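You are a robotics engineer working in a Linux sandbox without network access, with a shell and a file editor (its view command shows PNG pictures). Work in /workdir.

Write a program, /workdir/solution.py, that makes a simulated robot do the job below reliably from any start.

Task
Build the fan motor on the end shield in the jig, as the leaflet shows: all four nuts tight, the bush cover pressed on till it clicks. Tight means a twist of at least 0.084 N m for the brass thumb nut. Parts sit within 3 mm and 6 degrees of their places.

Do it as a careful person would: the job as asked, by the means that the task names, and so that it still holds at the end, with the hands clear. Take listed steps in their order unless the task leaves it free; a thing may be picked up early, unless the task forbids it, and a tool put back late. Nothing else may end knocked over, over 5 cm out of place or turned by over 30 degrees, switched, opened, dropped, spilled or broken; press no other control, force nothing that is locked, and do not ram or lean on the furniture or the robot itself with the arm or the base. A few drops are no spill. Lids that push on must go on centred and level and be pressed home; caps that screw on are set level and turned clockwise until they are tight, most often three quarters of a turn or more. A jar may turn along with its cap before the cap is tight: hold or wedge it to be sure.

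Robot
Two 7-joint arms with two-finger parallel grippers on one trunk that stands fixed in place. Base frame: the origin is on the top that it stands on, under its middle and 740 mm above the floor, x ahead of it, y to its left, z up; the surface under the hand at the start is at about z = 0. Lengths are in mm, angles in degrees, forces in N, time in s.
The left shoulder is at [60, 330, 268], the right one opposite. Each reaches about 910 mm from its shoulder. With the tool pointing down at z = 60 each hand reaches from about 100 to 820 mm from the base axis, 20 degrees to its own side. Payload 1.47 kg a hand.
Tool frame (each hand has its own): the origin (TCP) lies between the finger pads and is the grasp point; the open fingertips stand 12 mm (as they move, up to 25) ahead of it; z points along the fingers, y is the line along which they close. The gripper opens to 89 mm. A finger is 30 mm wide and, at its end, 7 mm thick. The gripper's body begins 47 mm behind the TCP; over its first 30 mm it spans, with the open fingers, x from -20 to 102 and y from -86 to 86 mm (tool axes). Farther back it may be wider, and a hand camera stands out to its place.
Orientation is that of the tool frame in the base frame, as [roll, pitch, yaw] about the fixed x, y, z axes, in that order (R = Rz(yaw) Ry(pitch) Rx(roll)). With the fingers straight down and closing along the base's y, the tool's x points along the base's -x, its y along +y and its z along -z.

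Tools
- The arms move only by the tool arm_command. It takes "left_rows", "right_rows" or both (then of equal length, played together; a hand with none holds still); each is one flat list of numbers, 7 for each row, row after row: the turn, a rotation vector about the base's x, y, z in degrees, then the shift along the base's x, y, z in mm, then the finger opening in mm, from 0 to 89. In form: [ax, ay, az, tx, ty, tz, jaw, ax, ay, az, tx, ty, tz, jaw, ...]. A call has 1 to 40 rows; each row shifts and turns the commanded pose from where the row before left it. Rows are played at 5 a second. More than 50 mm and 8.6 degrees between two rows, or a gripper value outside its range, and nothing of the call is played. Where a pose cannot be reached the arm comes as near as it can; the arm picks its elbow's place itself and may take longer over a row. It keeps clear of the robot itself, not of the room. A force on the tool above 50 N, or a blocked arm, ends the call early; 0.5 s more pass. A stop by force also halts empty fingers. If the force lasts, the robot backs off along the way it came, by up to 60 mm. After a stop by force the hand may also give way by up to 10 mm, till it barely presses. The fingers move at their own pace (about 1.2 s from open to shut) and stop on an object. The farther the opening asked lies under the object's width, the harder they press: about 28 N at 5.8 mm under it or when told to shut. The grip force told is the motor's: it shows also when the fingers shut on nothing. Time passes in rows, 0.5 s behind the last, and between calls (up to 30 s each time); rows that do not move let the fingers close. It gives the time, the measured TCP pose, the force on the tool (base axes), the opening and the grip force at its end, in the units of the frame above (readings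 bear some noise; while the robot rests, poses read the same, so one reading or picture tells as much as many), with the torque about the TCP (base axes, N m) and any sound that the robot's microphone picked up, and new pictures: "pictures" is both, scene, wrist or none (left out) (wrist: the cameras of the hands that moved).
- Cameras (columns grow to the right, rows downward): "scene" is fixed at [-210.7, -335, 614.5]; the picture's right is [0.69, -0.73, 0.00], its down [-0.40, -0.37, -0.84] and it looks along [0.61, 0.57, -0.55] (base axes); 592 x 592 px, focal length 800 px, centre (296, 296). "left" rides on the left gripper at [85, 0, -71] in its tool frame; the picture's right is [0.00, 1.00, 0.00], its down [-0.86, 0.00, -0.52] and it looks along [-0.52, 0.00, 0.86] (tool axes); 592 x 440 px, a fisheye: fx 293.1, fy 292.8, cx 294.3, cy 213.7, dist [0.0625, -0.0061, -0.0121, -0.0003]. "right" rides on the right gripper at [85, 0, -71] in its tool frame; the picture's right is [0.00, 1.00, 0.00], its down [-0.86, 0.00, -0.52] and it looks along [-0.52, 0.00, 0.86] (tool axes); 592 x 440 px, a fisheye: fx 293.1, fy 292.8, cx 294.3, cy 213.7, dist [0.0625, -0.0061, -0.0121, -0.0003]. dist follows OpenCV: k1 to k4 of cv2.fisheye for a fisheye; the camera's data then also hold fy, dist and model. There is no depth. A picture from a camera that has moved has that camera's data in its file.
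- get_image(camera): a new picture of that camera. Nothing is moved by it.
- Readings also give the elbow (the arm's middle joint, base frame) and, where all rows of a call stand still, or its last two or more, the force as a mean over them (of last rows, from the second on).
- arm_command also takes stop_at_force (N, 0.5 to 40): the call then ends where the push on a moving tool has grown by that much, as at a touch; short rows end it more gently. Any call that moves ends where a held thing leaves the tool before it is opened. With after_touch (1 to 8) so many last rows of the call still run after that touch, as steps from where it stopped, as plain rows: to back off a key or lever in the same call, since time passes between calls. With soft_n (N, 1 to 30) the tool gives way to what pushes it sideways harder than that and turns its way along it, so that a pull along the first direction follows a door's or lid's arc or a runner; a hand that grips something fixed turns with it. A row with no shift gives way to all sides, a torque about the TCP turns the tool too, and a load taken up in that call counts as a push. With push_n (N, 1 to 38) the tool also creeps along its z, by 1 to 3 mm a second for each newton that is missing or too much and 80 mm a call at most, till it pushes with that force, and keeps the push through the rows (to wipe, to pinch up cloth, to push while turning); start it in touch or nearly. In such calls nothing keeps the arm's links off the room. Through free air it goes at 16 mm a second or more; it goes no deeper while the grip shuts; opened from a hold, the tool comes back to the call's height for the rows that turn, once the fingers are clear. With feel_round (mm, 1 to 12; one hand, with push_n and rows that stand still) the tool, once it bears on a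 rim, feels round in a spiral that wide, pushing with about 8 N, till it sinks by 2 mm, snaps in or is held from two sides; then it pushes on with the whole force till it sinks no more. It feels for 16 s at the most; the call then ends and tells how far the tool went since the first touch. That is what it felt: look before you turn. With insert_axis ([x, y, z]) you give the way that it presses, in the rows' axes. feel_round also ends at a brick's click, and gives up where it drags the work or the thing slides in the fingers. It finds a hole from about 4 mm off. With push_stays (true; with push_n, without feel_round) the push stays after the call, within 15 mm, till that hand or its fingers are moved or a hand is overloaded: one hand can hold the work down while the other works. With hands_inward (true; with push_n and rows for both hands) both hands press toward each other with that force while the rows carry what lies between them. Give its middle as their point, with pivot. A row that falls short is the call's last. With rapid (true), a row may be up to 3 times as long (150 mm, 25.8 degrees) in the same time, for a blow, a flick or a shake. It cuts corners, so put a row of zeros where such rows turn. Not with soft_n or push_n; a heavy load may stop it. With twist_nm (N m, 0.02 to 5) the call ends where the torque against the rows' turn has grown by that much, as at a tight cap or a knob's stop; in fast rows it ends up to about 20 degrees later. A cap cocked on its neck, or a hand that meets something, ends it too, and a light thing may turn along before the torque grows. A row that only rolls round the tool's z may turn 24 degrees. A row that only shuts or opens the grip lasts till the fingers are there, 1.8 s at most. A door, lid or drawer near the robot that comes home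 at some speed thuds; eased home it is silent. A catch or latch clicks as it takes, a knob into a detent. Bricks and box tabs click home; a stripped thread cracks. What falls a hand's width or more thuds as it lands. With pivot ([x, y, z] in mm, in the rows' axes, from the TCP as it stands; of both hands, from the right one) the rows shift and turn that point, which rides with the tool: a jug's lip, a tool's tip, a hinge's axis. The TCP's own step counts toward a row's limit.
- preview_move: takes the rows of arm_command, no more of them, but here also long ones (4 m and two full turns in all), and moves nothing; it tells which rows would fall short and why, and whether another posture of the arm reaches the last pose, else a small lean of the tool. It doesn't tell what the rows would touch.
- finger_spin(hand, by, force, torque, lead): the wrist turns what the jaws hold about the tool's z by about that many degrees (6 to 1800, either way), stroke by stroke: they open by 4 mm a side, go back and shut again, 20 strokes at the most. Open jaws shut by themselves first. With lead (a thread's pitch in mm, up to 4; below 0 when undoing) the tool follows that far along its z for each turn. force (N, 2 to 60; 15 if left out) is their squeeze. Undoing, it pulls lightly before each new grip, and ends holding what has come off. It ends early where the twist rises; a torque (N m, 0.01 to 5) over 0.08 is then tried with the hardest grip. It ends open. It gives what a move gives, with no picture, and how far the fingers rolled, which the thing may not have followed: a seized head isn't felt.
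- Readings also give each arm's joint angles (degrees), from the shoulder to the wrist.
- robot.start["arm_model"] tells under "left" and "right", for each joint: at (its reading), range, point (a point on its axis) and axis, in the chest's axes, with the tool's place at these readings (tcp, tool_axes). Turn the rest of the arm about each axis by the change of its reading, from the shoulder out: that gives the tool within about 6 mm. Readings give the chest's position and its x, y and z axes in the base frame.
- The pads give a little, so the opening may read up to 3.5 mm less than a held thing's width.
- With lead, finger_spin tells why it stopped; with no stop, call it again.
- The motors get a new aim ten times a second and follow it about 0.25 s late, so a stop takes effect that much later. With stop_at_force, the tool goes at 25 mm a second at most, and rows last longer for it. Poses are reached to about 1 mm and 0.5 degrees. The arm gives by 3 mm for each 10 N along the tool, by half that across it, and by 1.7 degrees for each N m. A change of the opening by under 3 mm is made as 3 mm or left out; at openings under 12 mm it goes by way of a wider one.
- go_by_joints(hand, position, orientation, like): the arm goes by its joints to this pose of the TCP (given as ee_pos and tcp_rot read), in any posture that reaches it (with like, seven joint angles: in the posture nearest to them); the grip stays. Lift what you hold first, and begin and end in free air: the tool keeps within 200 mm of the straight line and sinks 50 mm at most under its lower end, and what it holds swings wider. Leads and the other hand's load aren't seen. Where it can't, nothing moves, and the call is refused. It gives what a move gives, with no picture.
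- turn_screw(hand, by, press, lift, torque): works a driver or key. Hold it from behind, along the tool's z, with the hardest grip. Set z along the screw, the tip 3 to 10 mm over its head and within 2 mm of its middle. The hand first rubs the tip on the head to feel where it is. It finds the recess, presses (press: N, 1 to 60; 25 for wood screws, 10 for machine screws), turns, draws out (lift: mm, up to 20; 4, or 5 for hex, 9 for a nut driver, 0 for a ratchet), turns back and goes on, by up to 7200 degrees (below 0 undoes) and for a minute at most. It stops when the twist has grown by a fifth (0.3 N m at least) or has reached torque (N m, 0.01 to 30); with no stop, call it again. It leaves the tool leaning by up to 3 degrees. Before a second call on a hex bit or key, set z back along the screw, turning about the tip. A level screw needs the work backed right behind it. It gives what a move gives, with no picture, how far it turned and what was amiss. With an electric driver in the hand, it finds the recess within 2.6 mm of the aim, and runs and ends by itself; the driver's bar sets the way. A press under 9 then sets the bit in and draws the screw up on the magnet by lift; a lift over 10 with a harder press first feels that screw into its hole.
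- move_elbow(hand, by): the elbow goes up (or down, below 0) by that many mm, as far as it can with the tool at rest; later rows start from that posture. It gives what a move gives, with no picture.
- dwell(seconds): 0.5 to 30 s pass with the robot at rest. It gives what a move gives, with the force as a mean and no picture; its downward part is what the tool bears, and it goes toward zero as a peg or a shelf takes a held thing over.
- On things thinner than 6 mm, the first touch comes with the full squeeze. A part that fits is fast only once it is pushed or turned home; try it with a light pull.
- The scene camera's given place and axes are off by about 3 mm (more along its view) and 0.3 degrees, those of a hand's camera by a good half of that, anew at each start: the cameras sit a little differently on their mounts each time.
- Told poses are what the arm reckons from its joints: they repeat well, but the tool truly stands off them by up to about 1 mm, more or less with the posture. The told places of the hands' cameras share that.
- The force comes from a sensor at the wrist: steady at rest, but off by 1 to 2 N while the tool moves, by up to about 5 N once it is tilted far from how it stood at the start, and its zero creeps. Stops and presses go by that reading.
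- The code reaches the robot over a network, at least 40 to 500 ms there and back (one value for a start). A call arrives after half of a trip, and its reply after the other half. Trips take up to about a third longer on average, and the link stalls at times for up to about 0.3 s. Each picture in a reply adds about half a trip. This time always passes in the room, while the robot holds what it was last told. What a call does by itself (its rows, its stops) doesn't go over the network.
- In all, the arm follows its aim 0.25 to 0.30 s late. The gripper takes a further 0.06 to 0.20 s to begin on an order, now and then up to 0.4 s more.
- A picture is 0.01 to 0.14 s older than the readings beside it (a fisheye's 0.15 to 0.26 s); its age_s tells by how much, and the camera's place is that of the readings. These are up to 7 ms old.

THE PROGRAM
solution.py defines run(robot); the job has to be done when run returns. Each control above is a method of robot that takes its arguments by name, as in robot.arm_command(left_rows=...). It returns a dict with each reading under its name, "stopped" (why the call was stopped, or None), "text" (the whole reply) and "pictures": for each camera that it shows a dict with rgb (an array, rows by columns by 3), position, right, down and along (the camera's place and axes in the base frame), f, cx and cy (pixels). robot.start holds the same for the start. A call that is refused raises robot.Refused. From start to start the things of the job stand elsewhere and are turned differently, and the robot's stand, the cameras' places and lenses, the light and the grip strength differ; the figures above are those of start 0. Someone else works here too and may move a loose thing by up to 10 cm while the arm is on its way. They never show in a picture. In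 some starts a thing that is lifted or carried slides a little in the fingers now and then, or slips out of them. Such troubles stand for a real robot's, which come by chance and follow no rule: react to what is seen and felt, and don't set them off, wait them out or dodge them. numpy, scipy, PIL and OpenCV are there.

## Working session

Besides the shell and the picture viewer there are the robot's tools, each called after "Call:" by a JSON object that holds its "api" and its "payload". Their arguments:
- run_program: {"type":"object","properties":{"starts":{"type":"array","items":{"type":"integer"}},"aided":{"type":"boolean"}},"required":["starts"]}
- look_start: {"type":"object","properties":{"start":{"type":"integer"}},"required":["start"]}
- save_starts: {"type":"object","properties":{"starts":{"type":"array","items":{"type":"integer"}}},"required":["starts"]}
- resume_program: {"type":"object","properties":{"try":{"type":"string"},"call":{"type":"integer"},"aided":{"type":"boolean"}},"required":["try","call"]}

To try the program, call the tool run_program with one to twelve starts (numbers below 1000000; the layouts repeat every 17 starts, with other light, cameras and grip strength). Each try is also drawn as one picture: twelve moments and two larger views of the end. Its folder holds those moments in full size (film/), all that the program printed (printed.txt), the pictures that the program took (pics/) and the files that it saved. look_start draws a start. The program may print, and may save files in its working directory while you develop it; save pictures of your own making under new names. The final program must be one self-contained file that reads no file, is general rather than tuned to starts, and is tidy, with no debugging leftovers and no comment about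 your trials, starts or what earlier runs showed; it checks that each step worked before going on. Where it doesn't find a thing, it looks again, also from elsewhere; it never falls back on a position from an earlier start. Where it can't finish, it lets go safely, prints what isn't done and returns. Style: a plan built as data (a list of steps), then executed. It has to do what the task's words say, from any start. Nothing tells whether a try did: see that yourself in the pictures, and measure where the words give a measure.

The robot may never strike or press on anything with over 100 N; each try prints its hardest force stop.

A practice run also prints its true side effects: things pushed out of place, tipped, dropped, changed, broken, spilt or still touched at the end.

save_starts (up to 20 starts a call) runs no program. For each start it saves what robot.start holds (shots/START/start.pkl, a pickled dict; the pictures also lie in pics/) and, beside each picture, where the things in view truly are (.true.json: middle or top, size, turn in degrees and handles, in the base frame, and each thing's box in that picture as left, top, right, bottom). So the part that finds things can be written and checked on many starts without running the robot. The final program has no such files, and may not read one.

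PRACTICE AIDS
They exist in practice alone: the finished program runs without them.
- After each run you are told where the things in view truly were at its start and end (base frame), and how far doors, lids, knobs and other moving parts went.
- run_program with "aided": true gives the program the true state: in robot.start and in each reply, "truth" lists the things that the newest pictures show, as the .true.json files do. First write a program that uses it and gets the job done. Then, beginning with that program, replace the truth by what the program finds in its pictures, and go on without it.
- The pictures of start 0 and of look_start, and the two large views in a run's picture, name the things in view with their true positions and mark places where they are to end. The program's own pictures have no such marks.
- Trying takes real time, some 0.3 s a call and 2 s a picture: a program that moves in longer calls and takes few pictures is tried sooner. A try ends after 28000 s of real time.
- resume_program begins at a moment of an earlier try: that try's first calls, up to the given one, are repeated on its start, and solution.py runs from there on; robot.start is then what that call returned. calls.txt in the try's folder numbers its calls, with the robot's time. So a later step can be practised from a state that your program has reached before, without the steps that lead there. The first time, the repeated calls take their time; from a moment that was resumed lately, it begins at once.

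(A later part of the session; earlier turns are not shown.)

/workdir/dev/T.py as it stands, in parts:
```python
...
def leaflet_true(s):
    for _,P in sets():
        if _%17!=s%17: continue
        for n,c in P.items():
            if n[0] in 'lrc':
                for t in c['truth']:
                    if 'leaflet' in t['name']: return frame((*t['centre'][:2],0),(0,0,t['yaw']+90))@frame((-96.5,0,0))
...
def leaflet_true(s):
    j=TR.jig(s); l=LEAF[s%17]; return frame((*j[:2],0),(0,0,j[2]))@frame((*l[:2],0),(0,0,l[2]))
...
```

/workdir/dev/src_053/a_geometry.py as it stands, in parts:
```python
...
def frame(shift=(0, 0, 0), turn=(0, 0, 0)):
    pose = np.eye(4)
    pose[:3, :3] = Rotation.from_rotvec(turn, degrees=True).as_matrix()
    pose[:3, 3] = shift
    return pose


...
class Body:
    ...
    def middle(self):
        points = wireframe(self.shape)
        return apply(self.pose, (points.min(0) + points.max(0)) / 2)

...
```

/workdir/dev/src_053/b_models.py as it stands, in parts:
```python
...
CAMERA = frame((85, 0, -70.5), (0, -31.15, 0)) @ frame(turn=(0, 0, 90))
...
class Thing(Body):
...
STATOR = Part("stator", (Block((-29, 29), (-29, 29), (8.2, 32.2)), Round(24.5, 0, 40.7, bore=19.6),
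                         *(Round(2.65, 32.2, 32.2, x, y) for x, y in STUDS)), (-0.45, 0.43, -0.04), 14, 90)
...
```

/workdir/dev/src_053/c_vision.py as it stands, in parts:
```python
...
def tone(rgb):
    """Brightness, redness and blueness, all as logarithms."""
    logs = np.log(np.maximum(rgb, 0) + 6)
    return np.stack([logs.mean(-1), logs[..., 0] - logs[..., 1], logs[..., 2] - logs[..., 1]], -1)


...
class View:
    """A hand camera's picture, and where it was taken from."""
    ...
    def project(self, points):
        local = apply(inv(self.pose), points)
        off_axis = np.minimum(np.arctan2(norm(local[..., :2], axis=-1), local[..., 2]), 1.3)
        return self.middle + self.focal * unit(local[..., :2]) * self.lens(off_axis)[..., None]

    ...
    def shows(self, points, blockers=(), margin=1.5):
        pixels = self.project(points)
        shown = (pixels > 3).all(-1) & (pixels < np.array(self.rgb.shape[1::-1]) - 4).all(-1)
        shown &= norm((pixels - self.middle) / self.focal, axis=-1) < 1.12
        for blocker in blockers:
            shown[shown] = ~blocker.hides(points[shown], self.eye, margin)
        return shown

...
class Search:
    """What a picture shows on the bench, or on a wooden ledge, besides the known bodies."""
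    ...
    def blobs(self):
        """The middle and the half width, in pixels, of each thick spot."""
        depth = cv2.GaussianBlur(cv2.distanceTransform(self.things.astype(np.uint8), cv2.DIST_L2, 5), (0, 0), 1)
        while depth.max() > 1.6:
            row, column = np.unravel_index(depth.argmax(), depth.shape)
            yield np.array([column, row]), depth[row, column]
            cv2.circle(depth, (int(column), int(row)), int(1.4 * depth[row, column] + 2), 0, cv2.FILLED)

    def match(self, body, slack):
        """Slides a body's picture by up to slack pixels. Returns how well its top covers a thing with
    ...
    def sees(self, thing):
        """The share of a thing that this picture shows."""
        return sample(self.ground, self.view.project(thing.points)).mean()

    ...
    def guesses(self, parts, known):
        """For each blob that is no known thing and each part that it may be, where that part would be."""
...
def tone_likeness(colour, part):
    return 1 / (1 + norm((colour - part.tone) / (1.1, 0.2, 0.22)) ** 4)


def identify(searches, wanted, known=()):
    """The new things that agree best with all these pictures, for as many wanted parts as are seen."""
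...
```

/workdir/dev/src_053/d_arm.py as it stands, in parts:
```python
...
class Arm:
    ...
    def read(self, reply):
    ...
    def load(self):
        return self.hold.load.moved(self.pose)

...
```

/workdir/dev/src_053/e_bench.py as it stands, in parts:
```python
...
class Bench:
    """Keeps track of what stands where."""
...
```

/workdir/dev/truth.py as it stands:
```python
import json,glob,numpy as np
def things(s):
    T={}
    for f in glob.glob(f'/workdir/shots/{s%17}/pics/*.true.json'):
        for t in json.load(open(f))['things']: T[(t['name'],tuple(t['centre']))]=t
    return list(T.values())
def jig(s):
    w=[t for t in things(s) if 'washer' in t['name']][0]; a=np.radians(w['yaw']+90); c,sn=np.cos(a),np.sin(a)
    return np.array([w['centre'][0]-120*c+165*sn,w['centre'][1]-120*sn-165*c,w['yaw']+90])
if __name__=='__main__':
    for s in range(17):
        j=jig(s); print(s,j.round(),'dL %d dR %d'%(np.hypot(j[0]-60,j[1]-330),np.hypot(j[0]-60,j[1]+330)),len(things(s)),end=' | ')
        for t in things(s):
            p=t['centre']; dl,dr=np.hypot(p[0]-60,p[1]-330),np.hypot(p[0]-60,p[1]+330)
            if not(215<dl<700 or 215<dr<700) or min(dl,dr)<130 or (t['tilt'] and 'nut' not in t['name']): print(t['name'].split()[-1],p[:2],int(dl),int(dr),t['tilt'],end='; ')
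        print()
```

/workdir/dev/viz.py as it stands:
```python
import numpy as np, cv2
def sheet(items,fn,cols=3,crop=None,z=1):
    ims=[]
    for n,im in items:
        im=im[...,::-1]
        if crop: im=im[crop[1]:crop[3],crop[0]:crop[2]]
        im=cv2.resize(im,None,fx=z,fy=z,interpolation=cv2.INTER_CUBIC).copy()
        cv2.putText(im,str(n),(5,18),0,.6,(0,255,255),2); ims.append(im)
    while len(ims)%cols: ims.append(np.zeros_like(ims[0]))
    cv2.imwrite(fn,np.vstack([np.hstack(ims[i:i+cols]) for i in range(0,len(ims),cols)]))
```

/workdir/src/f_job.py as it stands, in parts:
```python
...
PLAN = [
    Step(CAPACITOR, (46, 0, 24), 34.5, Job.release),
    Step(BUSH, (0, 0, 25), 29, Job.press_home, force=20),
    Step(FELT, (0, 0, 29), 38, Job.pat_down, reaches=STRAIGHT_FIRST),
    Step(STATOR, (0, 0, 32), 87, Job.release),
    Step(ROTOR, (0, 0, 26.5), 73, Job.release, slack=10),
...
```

Call:
{"api": "run_program", "payload": {"starts": [740,741,742,743,744,745,746,747,748,749,750,751], "aided": false}}

```text
start 740: the program ran to its end; ended at 1825 s after 769 calls; force stops 0; side effects: none; picture: runs/053_start740/film.png
truly, at the start (base frame, mm): bronze bush middle [202.0, 56.0, 7.0], turned 166.0 degrees; felt oil ring middle [420.0, 339.0, 23.0], turned -90.0 degrees; bronze bush middle [355.0, 173.0, 7.0], turned -159.0 degrees; felt oil ring middle [421.0, 284.0, 23.0], turned -71.0 degrees; wound stator middle [134.0, 167.0, 21.0], turned 43.0 degrees; cage rotor middle [404.0, 268.0, 15.0], turned 53.0 degrees; blue spacer middle [459.0, 311.0, 6.0], turned 149.0 degrees; red fibre washer middle [420.0, 229.0, 22.0], turned -90.0 degrees; front end shield middle [213.0, -58.0, 13.0], turned -96.0 degrees; white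 shaft collar middle [455.0, -303.0, 8.0], turned 147.0 degrees; box capacitor middle [439.0, 61.0, 16.0], turned 21.0 degrees; brass thumb nut middle [345.0, -131.0, 7.0], turned -3.0 degrees; brass thumb nut middle [457.0, -45.0, 7.0], turned 23.0 degrees; brass thumb nut middle [411.0, 107.0, 7.0], turned 11.0 degrees; brass thumb nut middle [398.0, -151.0, 7.0], turned -12.0 degrees; black bush cover middle [386.0, -246.0, 8.0], turned -145.0 degrees
truly, at the end (base frame, mm): felt oil ring middle [300.0, 65.0, 92.0], turned 179.0 degrees; bronze bush middle [300.0, 65.0, 90.0], turned 137.0 degrees; wound stator middle [300.0, 65.0, 52.0], turned 0.0 degrees; cage rotor middle [300.0, 65.0, 76.0], turned 75.0 degrees; front end shield middle [300.0, 65.0, 76.0], turned -90.0 degrees; white shaft collar middle [300.0, 65.0, 109.0], turned -123.0 degrees; box capacitor middle [346.0, 65.0, 40.0], turned 90.0 degrees; brass thumb nut middle [277.0, 87.0, 92.0], turned -128.0 degrees; brass thumb nut middle [323.0, 87.0, 92.0], turned -118.0 degrees; brass thumb nut middle [277.0, 41.0, 92.0], turned -107.0 degrees; brass thumb nut middle [323.0, 41.0, 92.0], turned -126.0 degrees; black bush cover middle [300.0, 65.0, 92.0], turned -73.0 degrees

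start 741: the program ran to its end; ended at 1918 s after 726 calls; force stops 0; side effects: none; picture: runs/053_start741/film.png
truly, at the start (base frame, mm): bronze bush middle [258.0, 213.0, 7.0], turned 141.0 degrees; felt oil ring middle [370.0, 389.0, 23.0], turned -90.0 degrees; bronze bush middle [425.0, 495.0, 7.0], turned 166.0 degrees; felt oil ring middle [370.0, 334.0, 23.0], turned -90.0 degrees; wound stator middle [302.0, 289.0, 21.0], turned 6.0 degrees; cage rotor middle [406.0, 71.0, 15.0], turned -88.0 degrees; blue spacer middle [156.0, 164.0, 6.0], turned 138.0 degrees; red fibre washer middle [370.0, 279.0, 22.0], turned -90.0 degrees; front end shield middle [194.0, -53.0, 13.0], turned -34.0 degrees; white shaft collar middle [112.0, 151.0, 8.0], turned -64.0 degrees; box capacitor middle [271.0, -23.0, 16.0], turned 17.0 degrees; brass thumb nut middle [314.0, -41.0, 7.0], turned -113.0 degrees; brass thumb nut middle [67.0, 105.0, 7.0], turned -117.0 degrees; brass thumb nut middle [357.0, 120.0, 7.0], turned -170.0 degrees; brass thumb nut middle [433.0, -17.0, 7.0], turned 124.0 degrees; black bush cover middle [384.0, -170.0, 8.0], turned -140.0 degrees
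truly, at the end (base frame, mm): wound stator middle [251.0, 115.0, 52.0], turned 0.0 degrees; cage rotor middle [250.0, 114.0, 76.0], turned -31.0 degrees; blue spacer middle [250.0, 114.0, 70.0], turned 104.0 degrees; front end shield middle [250.0, 114.0, 76.0], turned -90.0 degrees; white shaft collar middle [250.0, 114.0, 109.0], turned -49.0 degrees; box capacitor middle [297.0, 115.0, 40.0], turned 90.0 degrees; brass thumb nut middle [273.0, 137.0, 92.0], turned -27.0 degrees; brass thumb nut middle [227.0, 137.0, 92.0], turned -148.0 degrees; brass thumb nut middle [227.0, 91.0, 92.0], turned 22.0 degrees; brass thumb nut middle [273.0, 91.0, 92.0], turned -39.0 degrees; black bush cover middle [250.0, 114.0, 92.0], turned -79.0 degrees

start 742: the program ran to its end; ended at 1684 s after 711 calls; force stops 0; side effects: none; picture: runs/053_start742/film.png
truly, at the start (base frame, mm): bronze bush middle [422.0, 437.0, 7.0], turned -122.0 degrees; felt oil ring middle [607.0, 297.0, 23.0], turned -135.0 degrees; bronze bush middle [466.0, 262.0, 7.0], turned 128.0 degrees; felt oil ring middle [568.0, 258.0, 23.0], turned -135.0 degrees; wound stator middle [363.0, 394.0, 21.0], turned -122.0 degrees; cage rotor middle [307.0, 329.0, 50.0], turned 155.0 degrees; blue spacer middle [277.0, 94.0, 6.0], turned -139.0 degrees; red fibre washer middle [530.0, 219.0, 22.0], turned -135.0 degrees; front end shield middle [245.0, -11.0, 13.0], turned -89.0 degrees; white shaft collar middle [200.0, -79.0, 8.0], turned -126.0 degrees; box capacitor middle [108.0, 46.0, 16.0], turned 52.0 degrees; brass thumb nut middle [376.0, 60.0, 7.0], turned -73.0 degrees; brass thumb nut middle [283.0, 53.0, 7.0], turned -169.0 degrees; brass thumb nut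 middle [436.0, 206.0, 7.0], turned 58.0 degrees; brass thumb nut middle [114.0, -95.0, 7.0], turned 122.0 degrees; black bush cover middle [185.0, 204.0, 8.0], turned 23.0 degrees
truly, at the end (base frame, mm): wound stator middle [328.0, 186.0, 52.0], turned 135.0 degrees; cage rotor middle [329.0, 186.0, 76.0], turned 105.0 degrees; front end shield middle [329.0, 186.0, 76.0], turned -45.0 degrees; white shaft collar middle [328.0, 185.0, 109.0], turned -95.0 degrees; box capacitor middle [361.0, 154.0, 40.0], turned 45.0 degrees; brass thumb nut middle [329.0, 219.0, 92.0], turned 23.0 degrees; brass thumb nut middle [361.0, 187.0, 92.0], turned 60.0 degrees; brass thumb nut middle [296.0, 187.0, 92.0], turned 180.0 degrees; brass thumb nut middle [329.0, 154.0, 92.0], turned -67.0 degrees; black bush cover middle [329.0, 186.0, 92.0], turned 23.0 degrees; fan motor leaflet middle [538.0, -55.0, 133.0], turned -133.0 degrees

start 743: the program ran to its end; ended at 1696 s after 644 calls; force stops 0; side effects: none; picture: runs/053_start743/film.png
truly, at the start (base frame, mm): bronze bush middle [190.0, 250.0, 7.0], turned 83.0 degrees; felt oil ring middle [420.0, 339.0, 23.0], turned -90.0 degrees; bronze bush middle [369.0, 177.0, 7.0], turned 144.0 degrees; felt oil ring middle [420.0, 284.0, 23.0], turned -90.0 degrees; wound stator middle [194.0, 388.0, 21.0], turned 149.0 degrees; cage rotor middle [436.0, 63.0, 50.0], turned -82.0 degrees; blue spacer middle [310.0, 409.0, 6.0], turned -161.0 degrees; red fibre washer middle [420.0, 229.0, 22.0], turned -90.0 degrees; front end shield middle [185.0, 79.0, 13.0], turned -63.0 degrees; white shaft collar middle [458.0, -114.0, 8.0], turned 62.0 degrees; box capacitor middle [266.0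, 234.0, 16.0], turned 142.0 degrees; brass thumb nut middle [293.0, -55.0, 7.0], turned 27.0 degrees; brass thumb nut middle [416.0, 129.0, 7.0], turned -5.0 degrees; brass thumb nut middle [485.0, -45.0, 7.0], turned -40.0 degrees; brass thumb nut middle [387.0, -201.0, 7.0], turned -165.0 degrees; black bush cover middle [251.0, -114.0, 8.0], turned 92.0 degrees
truly, at the end (base frame, mm): bronze bush middle [299.0, 64.0, 91.0], turned 75.0 degrees; felt oil ring middle [299.0, 63.0, 92.0], turned 176.0 degrees; wound stator middle [299.0, 64.0, 52.0], turned 89.0 degrees; cage rotor middle [299.0, 64.0, 76.0], turned -143.0 degrees; front end shield middle [299.0, 64.0, 76.0], turned 0.0 degrees; white shaft collar middle [299.0, 63.0, 109.0], turned 123.0 degrees; box capacitor middle [346.0, 64.0, 40.0], turned 90.0 degrees; brass thumb nut middle [277.0, 41.0, 92.0], turned 14.0 degrees; brass thumb nut middle [323.0, 87.0, 92.0], turned -38.0 degrees; brass thumb nut middle [277.0, 87.0, 92.0], turned -41.0 degrees; brass thumb nut middle [323.0, 41.0, 92.0], turned -34.0 degrees; black bush cover middle [299.0, 64.0, 92.0], turned 63.0 degrees

start 744: the program ran to its end; ended at 1763 s after 804 calls; force stops 0; side effects: none; picture: runs/053_start744/film.png
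truly, at the start (base frame, mm): bronze bush middle [266.0, -133.0, 7.0], turned -35.0 degrees; felt oil ring middle [369.0, 289.0, 23.0], turned -97.0 degrees; bronze bush middle [100.0, 256.0, 7.0], turned 40.0 degrees; felt oil ring middle [370.0, 234.0, 23.0], turned -90.0 degrees; wound stator middle [503.0, 302.0, 21.0], turned -174.0 degrees; cage rotor middle [217.0, 346.0, 50.0], turned -96.0 degrees; blue spacer middle [309.0, 180.0, 6.0], turned 159.0 degrees; red fibre washer middle [370.0, 179.0, 22.0], turned -90.0 degrees; front end shield middle [228.0, 181.0, 13.0], turned -114.0 degrees; white shaft collar middle [358.0, 4.0, 8.0], turned -91.0 degrees; box capacitor middle [212.0, -164.0, 16.0], turned -52.0 degrees; brass thumb nut middle [83.0, 177.0, 7.0], turned -58.0 degrees; brass thumb nut middle [281.0, -278.0, 7.0], turned -30.0 degrees; brass thumb nut middle [306.0, -203.0, 7.0], turned 135.0 degrees; brass thumb nut middle [220.0, 115.0, 7.0], turned 70.0 degrees; black bush cover middle [379.0, -361.0, 8.0], turned 72.0 degrees
truly, at the end (base frame, mm): felt oil ring middle [250.0, 15.0, 92.0], turned -171.0 degrees; bronze bush middle [250.0, 15.0, 90.0], turned 52.0 degrees; wound stator middle [250.0, 15.0, 52.0], turned 180.0 degrees; cage rotor middle [250.0, 15.0, 76.0], turned 176.0 degrees; front end shield middle [250.0, 15.0, 76.0], turned -90.0 degrees; white shaft collar middle [250.0, 15.0, 109.0], turned -17.0 degrees; box capacitor middle [297.0, 15.0, 40.0], turned -90.0 degrees; brass thumb nut middle [273.0, -9.0, 92.0], turned 123.0 degrees; brass thumb nut middle [227.0, 37.0, 92.0], turned -38.0 degrees; brass thumb nut middle [273.0, 37.0, 92.0], turned -30.0 degrees; brass thumb nut middle [227.0, -9.0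, 92.0], turned 58.0 degrees; black bush cover middle [250.0, 15.0, 92.0], turned 163.0 degrees

start 745: the program ran to its end; ended at 1770 s after 705 calls; force stops 0; side effects: none; picture: runs/053_start745/film.png
truly, at the start (base frame, mm): bronze bush middle [364.0, 326.0, 7.0], turned -151.0 degrees; felt oil ring middle [607.0, 297.0, 23.0], turned -135.0 degrees; bronze bush middle [419.0, 100.0, 7.0], turned 74.0 degrees; felt oil ring middle [568.0, 258.0, 23.0], turned -135.0 degrees; wound stator middle [211.0, 104.0, 21.0], turned -100.0 degrees; cage rotor middle [471.0, 419.0, 50.0], turned 71.0 degrees; blue spacer middle [419.0, 287.0, 6.0], turned 16.0 degrees; red fibre washer middle [530.0, 219.0, 22.0], turned -135.0 degrees; front end shield middle [164.0, -39.0, 13.0], turned 64.0 degrees; white shaft collar middle [311.0, 67.0, 8.0], turned 118.0 degrees; box capacitor middle [224.0, -138.0, 16.0], turned -79.0 degrees; brass thumb nut middle [206.0, 197.0, 7.0], turned 99.0 degrees; brass thumb nut middle [266.0, 355.0, 7.0], turned 101.0 degrees; brass thumb nut middle [304.0, -53.0, 7.0], turned -43.0 degrees; brass thumb nut middle [75.0, -26.0, 7.0], turned 88.0 degrees; black bush cover middle [130.0, 64.0, 8.0], turned 107.0 degrees
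truly, at the end (base frame, mm): wound stator middle [328.0, 187.0, 52.0], turned -45.0 degrees; cage rotor middle [328.0, 187.0, 76.0], turned 13.0 degrees; front end shield middle [328.0, 187.0, 76.0], turned 135.0 degrees; white shaft collar middle [328.0, 187.0, 109.0], turned -167.0 degrees; box capacitor middle [360.0, 154.0, 40.0], turned -135.0 degrees; brass thumb nut middle [295.0, 187.0, 92.0], turned 71.0 degrees; brass thumb nut middle [360.0, 187.0, 92.0], turned 82.0 degrees; brass thumb nut middle [328.0, 220.0, 92.0], turned -36.0 degrees; brass thumb nut middle [328.0, 155.0, 92.0], turned 13.0 degrees; black bush cover middle [328.0, 187.0, 92.0], turned 92.0 degrees; fan motor leaflet middle [548.0, -20.0, 133.0], turned -133.0 degrees
Taking it anew: the felt ring does not lie flat.

start 746: the program ran to its end; ended at 1720 s after 808 calls; force stops 1, the hardest at 50 N; side effects: none; picture: runs/053_start746/film.png
truly, at the start (base frame, mm): bronze bush middle [427.0, 383.0, 7.0], turned 66.0 degrees; felt oil ring middle [370.0, 589.0, 23.0], turned -90.0 degrees; bronze bush middle [157.0, 246.0, 7.0], turned -152.0 degrees; felt oil ring middle [370.0, 534.0, 23.0], turned -90.0 degrees; wound stator middle [28.0, 498.0, 21.0], turned 166.0 degrees; cage rotor middle [106.0, 502.0, 50.0], turned -50.0 degrees; blue spacer middle [403.0, 338.0, 6.0], turned -21.0 degrees; red fibre washer middle [370.0, 479.0, 22.0], turned -90.0 degrees; front end shield middle [181.0, -26.0, 13.0], turned -74.0 degrees; white shaft collar middle [327.0, 135.0, 8.0], turned 162.0 degrees; box capacitor middle [383.0, 77.0, 16.0], turned 141.0 degrees; brass thumb nut middle [162.0, 153.0, 7.0], turned 173.0 degrees; brass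 thumb nut middle [422.0, 2.0, 7.0], turned -46.0 degrees; brass thumb nut middle [221.0, 440.0, 7.0], turned -19.0 degrees; brass thumb nut middle [288.0, -29.0, 7.0], turned 63.0 degrees; black bush cover middle [270.0, 165.0, 8.0], turned 66.0 degrees
truly, at the end (base frame, mm): wound stator middle [250.0, 314.0, 52.0], turned 0.0 degrees; cage rotor middle [251.0, 314.0, 76.0], turned -124.0 degrees; front end shield middle [251.0, 314.0, 76.0], turned 0.0 degrees; white shaft collar middle [251.0, 314.0, 109.0], turned -166.0 degrees; box capacitor middle [297.0, 314.0, 40.0], turned 90.0 degrees; brass thumb nut middle [273.0, 337.0, 92.0], turned 31.0 degrees; brass thumb nut middle [273.0, 291.0, 92.0], turned -172.0 degrees; brass thumb nut middle [227.0, 291.0, 92.0], turned -135.0 degrees; brass thumb nut middle [227.0, 337.0, 92.0], turned -112.0 degrees; black bush cover middle [251.0, 314.0, 92.0], turned 111.0 degrees; parts bin middle [530.0, -430.0, 63.0], turned -88.0 degrees; rear end shield middle [264.0, 314.0, 58.0], turned -90.0 degrees
Taking it anew: the bush has slipped.
Trying again: the stator has slipped.
Trying again: the stator has slipped.
Trying again: the front shield has slipped.

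start 747: the program ran to its end; ended at 1950 s after 726 calls; force stops 0; side effects: none; picture: runs/053_start747/film.png
truly, at the start (base frame, mm): bronze bush middle [182.0, 219.0, 7.0], turned 94.0 degrees; felt oil ring middle [420.0, 439.0, 23.0], turned -90.0 degrees; bronze bush middle [466.0, 83.0, 7.0], turned -78.0 degrees; felt oil ring middle [420.0, 384.0, 23.0], turned -90.0 degrees; wound stator middle [458.0, 226.0, 21.0], turned -16.0 degrees; cage rotor middle [232.0, 473.0, 50.0], turned 38.0 degrees; blue spacer middle [104.0, 212.0, 6.0], turned -78.0 degrees; red fibre washer middle [420.0, 329.0, 22.0], turned -90.0 degrees; front end shield middle [233.0, 321.0, 13.0], turned -21.0 degrees; white shaft collar middle [243.0, -6.0, 8.0], turned -98.0 degrees; box capacitor middle [356.0, 17.0, 16.0], turned -70.0 degrees; brass thumb nut middle [397.0, -28.0, 7.0], turned 28.0 degrees; brass thumb nut middle [217.0, 59.0, 7.0], turned 28.0 degrees; brass thumb nut middle [282.0, 54.0, 7.0], turned 116.0 degrees; brass thumb nut middle [125.0, 65.0, 7.0], turned -16.0 degrees; black bush cover middle [254.0, -205.0, 8.0], turned 73.0 degrees
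truly, at the end (base frame, mm): wound stator middle [300.0, 164.0, 52.0], turned -180.0 degrees; cage rotor middle [300.0, 164.0, 76.0], turned -7.0 degrees; front end shield middle [300.0, 164.0, 76.0], turned 0.0 degrees; white shaft collar middle [301.0, 164.0, 109.0], turned -38.0 degrees; box capacitor middle [346.0, 163.0, 40.0], turned -90.0 degrees; brass thumb nut middle [323.0, 140.0, 92.0], turned -125.0 degrees; brass thumb nut middle [323.0, 186.0, 92.0], turned -87.0 degrees; brass thumb nut middle [277.0, 140.0, 92.0], turned -91.0 degrees; brass thumb nut middle [277.0, 186.0, 92.0], turned -26.0 degrees; black bush cover middle [300.0, 164.0, 92.0], turned 148.0 degrees

start 748: the program ran to its end; ended at 1769 s after 686 calls; force stops 0; side effects: none; picture: runs/053_start748/film.png
truly, at the start (base frame, mm): bronze bush middle [481.0, 313.0, 7.0], turned 42.0 degrees; felt oil ring middle [420.0, 539.0, 23.0], turned -90.0 degrees; bronze bush middle [218.0, 439.0, 7.0], turned -13.0 degrees; felt oil ring middle [420.0, 484.0, 23.0], turned -90.0 degrees; wound stator middle [295.0, 611.0, 21.0], turned -144.0 degrees; cage rotor middle [201.0, 354.0, 50.0], turned -20.0 degrees; blue spacer middle [472.0, 206.0, 6.0], turned 69.0 degrees; red fibre washer middle [420.0, 429.0, 22.0], turned -90.0 degrees; front end shield middle [356.0, 47.0, 13.0], turned 53.0 degrees; white shaft collar middle [365.0, 139.0, 8.0], turned 116.0 degrees; box capacitor middle [362.0, 429.0, 16.0], turned -116.0 degrees; brass thumb nut middle [435.0, -57.0, 7.0], turned 103.0 degrees; brass thumb nut middle [231.0, -35.0, 7.0], turned 96.0 degrees; brass thumb nut middle [286.0, 140.0, 7.0], turned 2.0 degrees; brass thumb nut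 middle [83.0, 137.0, 7.0], turned -33.0 degrees; black bush cover middle [174.0, 169.0, 8.0], turned -139.0 degrees
truly, at the end (base frame, mm): wound stator middle [300.0, 263.0, 52.0], turned 180.0 degrees; cage rotor middle [301.0, 264.0, 76.0], turned -35.0 degrees; front end shield middle [301.0, 263.0, 76.0], turned 90.0 degrees; white shaft collar middle [301.0, 264.0, 109.0], turned 146.0 degrees; box capacitor middle [347.0, 263.0, 40.0], turned 90.0 degrees; brass thumb nut middle [323.0, 240.0, 92.0], turned -132.0 degrees; brass thumb nut middle [277.0, 286.0, 92.0], turned 107.0 degrees; brass thumb nut middle [323.0, 286.0, 92.0], turned 101.0 degrees; brass thumb nut middle [277.0, 240.0, 92.0], turned -19.0 degrees; black bush cover middle [301.0, 263.0, 92.0], turned -79.0 degrees; parts bin middle [580.0, -480.0, 63.0], turned -88.0 degrees; rear end shield middle [314.0, 263.0, 58.0], turned -90.0 degrees

start 749: the program ran to its end; ended at 1661 s after 673 calls; force stops 0; side effects: none; picture: runs/053_start749/film.png
truly, at the start (base frame, mm): bronze bush middle [259.0, -176.0, 7.0], turned 9.0 degrees; felt oil ring middle [370.0, 289.0, 23.0], turned -90.0 degrees; bronze bush middle [225.0, -99.0, 7.0], turned 45.0 degrees; felt oil ring middle [370.0, 234.0, 23.0], turned -90.0 degrees; wound stator middle [278.0, 166.0, 21.0], turned -69.0 degrees; cage rotor middle [109.0, 252.0, 50.0], turned -158.0 degrees; blue spacer middle [431.0, 240.0, 6.0], turned -87.0 degrees; red fibre washer middle [370.0, 179.0, 22.0], turned -90.0 degrees; front end shield middle [131.0, 88.0, 13.0], turned 136.0 degrees; white shaft collar middle [398.0, -253.0, 8.0], turned -118.0 degrees; box capacitor middle [385.0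, 29.0, 16.0], turned -172.0 degrees; brass thumb nut middle [233.0, -334.0, 7.0], turned 111.0 degrees; brass thumb nut middle [408.0, 91.0, 7.0], turned -76.0 degrees; brass thumb nut middle [315.0, -213.0, 7.0], turned -156.0 degrees; brass thumb nut middle [355.0, 90.0, 7.0], turned -79.0 degrees; black bush cover middle [191.0, -152.0, 8.0], turned -108.0 degrees
truly, at the end (base frame, mm): bronze bush middle [250.0, 14.0, 91.0], turned 44.0 degrees; felt oil ring middle [250.0, 14.0, 92.0], turned -147.0 degrees; wound stator middle [250.0, 14.0, 52.0], turned -90.0 degrees; cage rotor middle [250.0, 14.0, 76.0], turned -115.0 degrees; front end shield middle [250.0, 14.0, 76.0], turned -180.0 degrees; white shaft collar middle [250.0, 14.0, 109.0], turned -86.0 degrees; box capacitor middle [296.0, 13.0, 40.0], turned 90.0 degrees; brass thumb nut middle [273.0, -9.0, 92.0], turned -53.0 degrees; brass thumb nut middle [273.0, 37.0, 92.0], turned -26.0 degrees; brass thumb nut middle [227.0, 37.0, 92.0], turned -7.0 degrees; brass thumb nut middle [227.0, -9.0, 92.0], turned 151.0 degrees; black bush cover middle [250.0, 14.0, 92.0], turned -153.0 degrees

start 750: the program ran to its end; ended at 1652 s after 679 calls; force stops 0; side effects: none; picture: runs/053_start750/film.png
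truly, at the start (base frame, mm): bronze bush middle [322.0, 382.0, 7.0], turned -69.0 degrees; felt oil ring middle [420.0, 339.0, 23.0], turned -90.0 degrees; bronze bush middle [491.0, 391.0, 7.0], turned 141.0 degrees; felt oil ring middle [420.0, 284.0, 23.0], turned -90.0 degrees; wound stator middle [436.0, 69.0, 21.0], turned -165.0 degrees; cage rotor middle [339.0, 226.0, 15.0], turned -179.0 degrees; blue spacer middle [517.0, 350.0, 6.0], turned -153.0 degrees; red fibre washer middle [420.0, 229.0, 22.0], turned -90.0 degrees; front end shield middle [107.0, 8.0, 13.0], turned 52.0 degrees; white shaft collar middle [238.0, -68.0, 8.0], turned 18.0 degrees; box capacitor middle [124.0, -205.0, 16.0], turned 14.0 degrees; brass thumb nut middle [342.0, -97.0, 7.0], turned -132.0 degrees; brass thumb nut middle [279.0, -152.0, 7.0], turned -180.0 degrees; brass thumb nut middle [474.0, -109.0, 7.0], turned 55.0 degrees; brass thumb nut middle [400.0, -132.0, 7.0], turned 98.0 degrees; black bush cover middle [290.0, -235.0, 8.0], turned 8.0 degrees
truly, at the end (base frame, mm): wound stator middle [300.0, 64.0, 52.0], turned -90.0 degrees; cage rotor middle [300.0, 64.0, 76.0], turned 84.0 degrees; front end shield middle [300.0, 64.0, 76.0], turned 0.0 degrees; white shaft collar middle [300.0, 64.0, 109.0], turned -12.0 degrees; box capacitor middle [346.0, 64.0, 40.0], turned 90.0 degrees; brass thumb nut middle [277.0, 41.0, 92.0], turned -30.0 degrees; brass thumb nut middle [277.0, 87.0, 92.0], turned -42.0 degrees; brass thumb nut middle [323.0, 41.0, 92.0], turned -36.0 degrees; brass thumb nut middle [323.0, 87.0, 92.0], turned -28.0 degrees; black bush cover middle [300.0, 64.0, 92.0], turned 83.0 degrees

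start 751: the program ran to its end; ended at 1263 s after 841 calls; force stops 0; side effects: none; picture: runs/053_start751/film.png
truly, at the start (base frame, mm): bronze bush middle [418.0, 159.0, 7.0], turned -42.0 degrees; felt oil ring middle [370.0, 489.0, 23.0], turned -97.0 degrees; bronze bush middle [175.0, 231.0, 7.0], turned -97.0 degrees; felt oil ring middle [370.0, 434.0, 23.0], turned -90.0 degrees; wound stator middle [462.0, 530.0, 21.0], turned 55.0 degrees; cage rotor middle [310.0, 473.0, 50.0], turned 69.0 degrees; blue spacer middle [416.0, 230.0, 6.0], turned -9.0 degrees; red fibre washer middle [370.0, 379.0, 22.0], turned -90.0 degrees; front end shield middle [238.0, 379.0, 13.0], turned -115.0 degrees; white shaft collar middle [259.0, 80.0, 8.0], turned 109.0 degrees; box capacitor middle [253.0, 33.0, 16.0], turned 31.0 degrees; brass thumb nut middle [393.0, 318.0, 7.0], turned -94.0 degrees; brass thumb nut middle [303.0, 86.0, 7.0], turned -172.0 degrees; brass thumb nut middle [102.0, 183.0, 7.0], turned -143.0 degrees; brass thumb nut middle [387.0, 67.0, 7.0], turned -97.0 degrees; black bush cover middle [396.0, -84.0, 8.0], turned 48.0 degrees
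truly, at the end (base frame, mm): bronze bush middle [418.0, 159.0, 7.0], turned -42.0 degrees; felt oil ring middle [370.0, 489.0, 23.0], turned -97.0 degrees; bronze bush middle [250.0, 214.0, 31.0], turned 82.0 degrees; felt oil ring middle [250.0, 215.0, 32.0], turned -68.0 degrees; wound stator middle [462.0, 530.0, 21.0], turned 55.0 degrees; cage rotor middle [310.0, 473.0, 50.0], turned 69.0 degrees; blue spacer middle [416.0, 230.0, 6.0], turned -9.0 degrees; red fibre washer middle [370.0, 379.0, 22.0], turned -90.0 degrees; front end shield middle [238.0, 379.0, 13.0], turned -115.0 degrees; white shaft collar middle [259.0, 80.0, 8.0], turned 109.0 degrees; box capacitor middle [296.0, 215.0, 40.0], turned 90.0 degrees; brass thumb nut middle [393.0, 318.0, 7.0], turned -94.0 degrees; brass thumb nut middle [303.0, 86.0, 7.0], turned -172.0 degrees; brass thumb nut middle [102.0, 183.0, 7.0], turned -143.0 degrees; brass thumb nut middle [387.0, 67.0, 7.0], turned -97.0 degrees; black bush cover middle [396.0, -84.0, 8.0], turned 48.0 degrees
Stopped: the stator is not to be seen. Not fitted: stator, rotor, spacer, washer, front shield, nut, nut, nut, nut, bush, felt ring, cover, collar.
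```

```bash
cd /workdir/runs; ls 053_start751/pics/*.png | wc -l; cd ../dev; python3 - <<'E'
import cv2,json,glob,numpy as np
from viz import sheet
exec(open('/workdir/dev/T.py').read())
d='/workdir/runs/053_start751/pics/'
out=[]
for f in sorted(glob.glob(d+'*.json')):
    if 'scene' in f or '/000' in f: continue
    j=json.load(open(f)); P=np.eye(4); P[:3,:3]=np.c_[j['right'],j['down'],j['along']]; P[:3,3]=j['position']
    j['rgb']=cv2.imread(f[:-4]+'png')[...,::-1]; v=View(j,P@inv(CAMERA),88,CAMERA)
    p=np.array([[462,530,25.]]); 
    if v.shows(p,[v.hand])[0]:
        u=v.project(p)[0]; print(f[-14:-5],v.eye.round(),u.round(),round(norm(v.eye-p[0])))
        out.append((f.split('/')[-1][:5],cv2.getRectSubPix(np.ascontiguousarray(j['rgb']),(140,140),tuple(map(float,u)))))
sheet(out[:15],'/tmp/a.png',5,z=2)
E
```

```text
135
/010_left [442. 228. 389.] [ 90. 183.] 474
/031_left [383. 556. 390.] [350.  91.] 374
/038_left [254. 112. 245.] [320. 389.] 517
/225_left [443. 391. 151.] [ 64. 178.] 188
/252_left [442. 454. 364.] [235.  68.] 348
/258_left [325. 575. 364.] [397. 169.] 368
/264_left [418. 288. 364.] [193. 262.] 418
/271_left [374. 506. 363.] [237.  48.] 350
/284_left [296. 655. 364.] [464. 118.] 397
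/291_left [442. 206. 363.] [ 72. 179.] 469
/298_left [131. 684. 364.] [361. 340.] 498
/306_left [325.  85. 363.] [271. 384.] 575
/329_left [ 60. 732. 364.] [538. 254.] 563
/338_left [295.   6. 364.] [ 59. 309.] 646
/428_left [259. 116. 245.] [314. 386.] 511
/463_left [390. 352. 245.] [164. 226.] 292
/472_left [336. 513. 245.] [454.  95.] 254
/498_left [442. 455. 364.] [236.  68.] 348
/503_left [325. 576. 364.] [397. 169.] 369
/508_left [417. 288. 364.] [195. 262.] 419
/513_left [375. 506. 364.] [237.  51.] 351
/524_left [296. 655. 364.] [463. 116.] 397
/530_left [442. 207. 363.] [ 72. 180.] 468
/536_left [131. 684. 364.] [361. 340.] 498
/542_left [325.  85. 364.] [272. 383.] 576
/562_left [ 60. 732. 364.] [537. 254.] 563
/569_left [296.   6. 363.] [ 60. 311.] 646
/644_left [259. 116. 245.] [314. 386.] 511
/673_left [390. 351. 244.] [163. 226.] 292
/679_left [336. 512. 245.] [454.  94.] 254
/702_left [441. 455. 364.] [236.  68.] 348
/707_left [324. 575. 364.] [397. 169.] 369
/712_left [418. 288. 364.] [194. 262.] 418
/717_left [374. 507. 364.] [236.  49.] 351
/727_left [296. 655. 363.] [464. 117.] 397
/734_left [441. 206. 364.] [ 72. 180.] 469
/740_left [130. 684. 363.] [360. 340.] 498
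/746_left [324.  86. 364.] [272. 384.] 575
/765_left [ 60. 732. 363.] [538. 253.] 563
/773_left [296.   6. 363.] [ 60. 310.] 646
/846_left [259. 116. 245.] [314. 387.] 511
/875_left [390. 351. 245.] [164. 226.] 293
/881_left [336. 512. 245.] [454.  95.] 254
```

View /tmp/a.png

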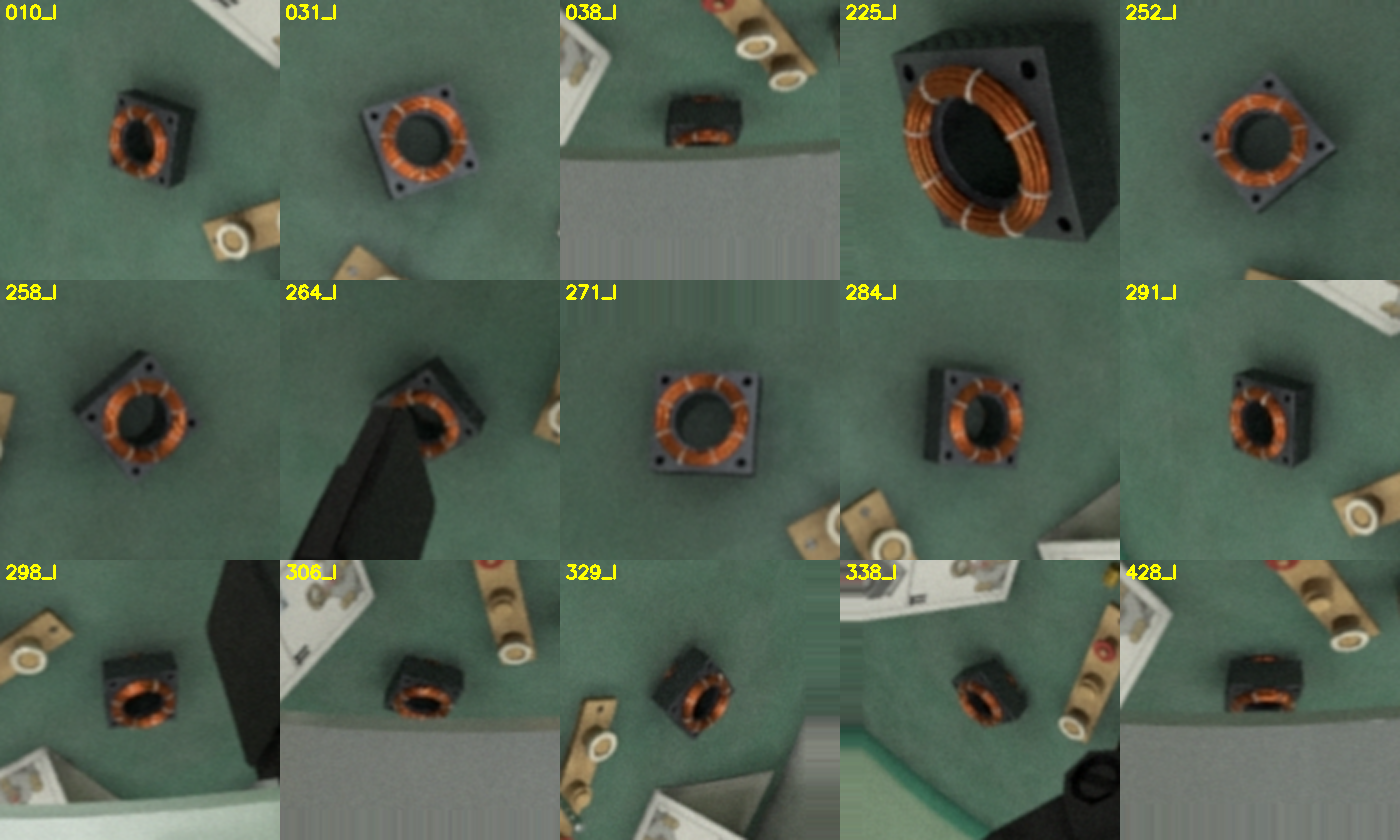

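View /workdir/runs/053_start746/film.png

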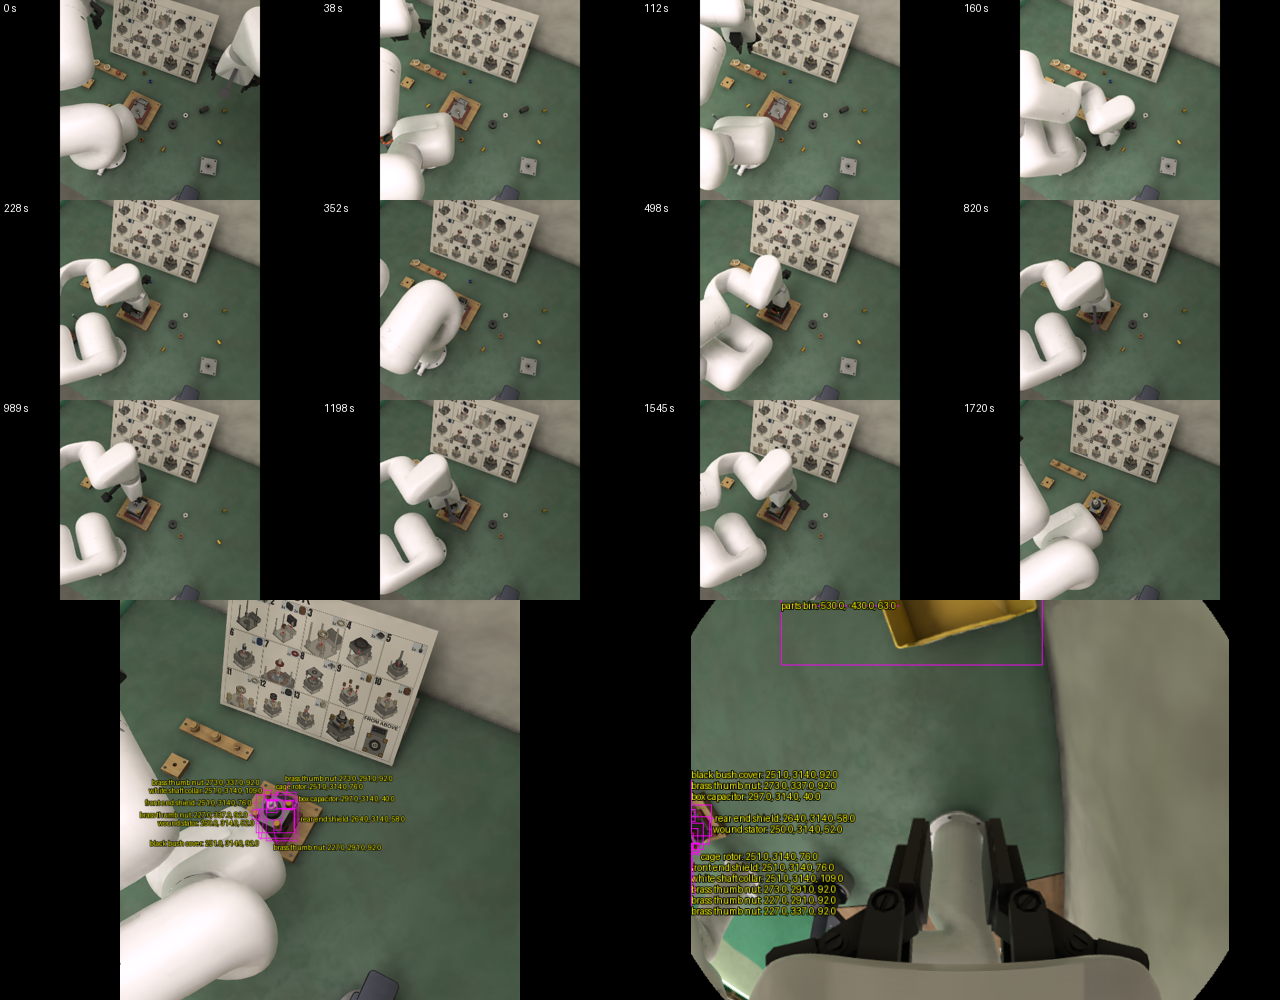

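```bash
cd /workdir/dev; cat > t74.py <<'E'
import json
exec(open('/workdir/dev/T.py').read())
d='/workdir/runs/053_start751/pics/'
def load(f):
    j=json.load(open(f)); P=np.eye(4); P[:3,:3]=np.c_[j['right'],j['down'],j['along']]; P[:3,3]=j['position']
    j['rgb']=cv2.imread(f[:-4]+'png')[...,::-1]; return View(j,P@inv(CAMERA),88,CAMERA)
if __name__=='__main__':
  j=TR.jig(3); J=frame((*j[:2],0),(0,0,j[2])); b=Bench((),J,leaflet_true(3),[s.part for s in PLAN])
  true=Thing(STATOR.shape,frame((462,530,0),(0,0,55)),STATOR); ims=[]
  for n in ('010','031','252','258','271','284','291','472'):
    v=load(d+n+'_left.json'); s=Search(v,[*b.room,b.motor,*b.rings]); u=v.project(true.middle)
    sc,_,col=s.match(true,6)
    bl=[(p.tolist(),round(float(h),1),(tone(cv2.getRectSubPix(v.rgb,(int(1.5*h)+1,)*2,p.astype(float)).mean((0,1)))-s.mat).round(2).tolist()) for p,h in s.blobs() if norm(p-u)<35]
    print(n,'sees %.2f match %.2f'%(s.sees(true),sc),col,'like %.2f'%tone_likeness(col,STATOR),bl,[(t.middle.round(),round(sh,2)) for t,sh in s.guesses([STATOR],[]) if norm(t.middle-true.middle)<60], [t.part.name for t in identify([s],[x.part for x in PLAN]) if norm(t.middle-true.middle)<60])
    o=np.clip(v.rgb,0,255).astype(np.uint8); o[...,2][s.ground==0]=200; o[...,0][s.things>0]=255
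    ims.append((n,cv2.getRectSubPix(o,(140,140),tuple(map(float,u)))))
  sheet(ims,'/tmp/a.png',4,z=2)
E
time python3 t74.py
```

```text
010 sees 1.00 match 0.95 [-0.52  0.45 -0.07] like 1.00 [([95, 183], 19.7, [-0.550000011920929, 0.5, -0.09000000357627869])] [(array([460., 524.,  20.]), np.float64(0.6)), (array([450., 505.,  29.]), np.float64(0.29))] ['stator']
031 sees 1.00 match 0.98 [-0.26  0.43 -0.01] like 1.00 [([352, 92], 23.7, [-0.3700000047683716, 0.5199999809265137, -0.09000000357627869])] [(array([461., 529.,  20.]), np.float64(0.56)), (array([455., 532.,  29.]), np.float64(0.35))] ['stator']
252 sees 1.00 match 0.94 [-0.33  0.44 -0.03] like 1.00 [([237, 69], 25.3, [-0.44999998807907104, 0.5199999809265137, -0.10999999940395355])] [(array([461., 528.,  20.]), np.float64(0.52)), (array([456., 520.,  29.]), np.float64(0.47))] ['stator']
258 sees 1.00 match 0.96 [-0.44  0.45 -0.04] like 1.00 [([398, 169], 23.6, [-0.5299999713897705, 0.5600000023841858, -0.14000000059604645])] [(array([461., 530.,  20.]), np.float64(0.46)), (array([456., 534.,  29.]), np.float64(0.29))] ['stator']
271 sees 1.00 match 0.96 [-0.29  0.43 -0.  ] like 1.00 [([240, 50], 26.1, [-0.3700000047683716, 0.5099999904632568, -0.07999999821186066])] [(array([459., 529.,  20.]), np.float64(0.48)), (array([454., 519.,  29.]), np.float64(0.38))] ['stator']
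284 sees 1.00 match 0.94 [-0.49  0.45 -0.04] like 1.00 [([463, 119], 23.2, [-0.5799999833106995, 0.5400000214576721, -0.10000000149011612])] [(array([461., 531.,  20.]), np.float64(0.54)), (array([453., 532.,  29.]), np.float64(0.3))] ['stator']
291 sees 1.00 match 0.95 [-0.55  0.46 -0.08] like 1.00 [([78, 179], 20.1, [-0.5899999737739563, 0.5, -0.09000000357627869])] [(array([459., 522.,  20.]), np.float64(0.54)), (array([461., 496.,  29.]), np.float64(0.24))] ['stator']
472 sees 1.00 match 0.92 [-0.45  0.46 -0.06] like 1.00 [([455, 97], 33.7, [-0.5299999713897705, 0.550000011920929, -0.14000000059604645])] [(array([462., 529.,  20.]), np.float64(0.46)), (array([453., 529.,  29.]), np.float64(0.22))] ['stator']
real	0m33.516s
user	0m58.623s
sys	0m0.140s
```

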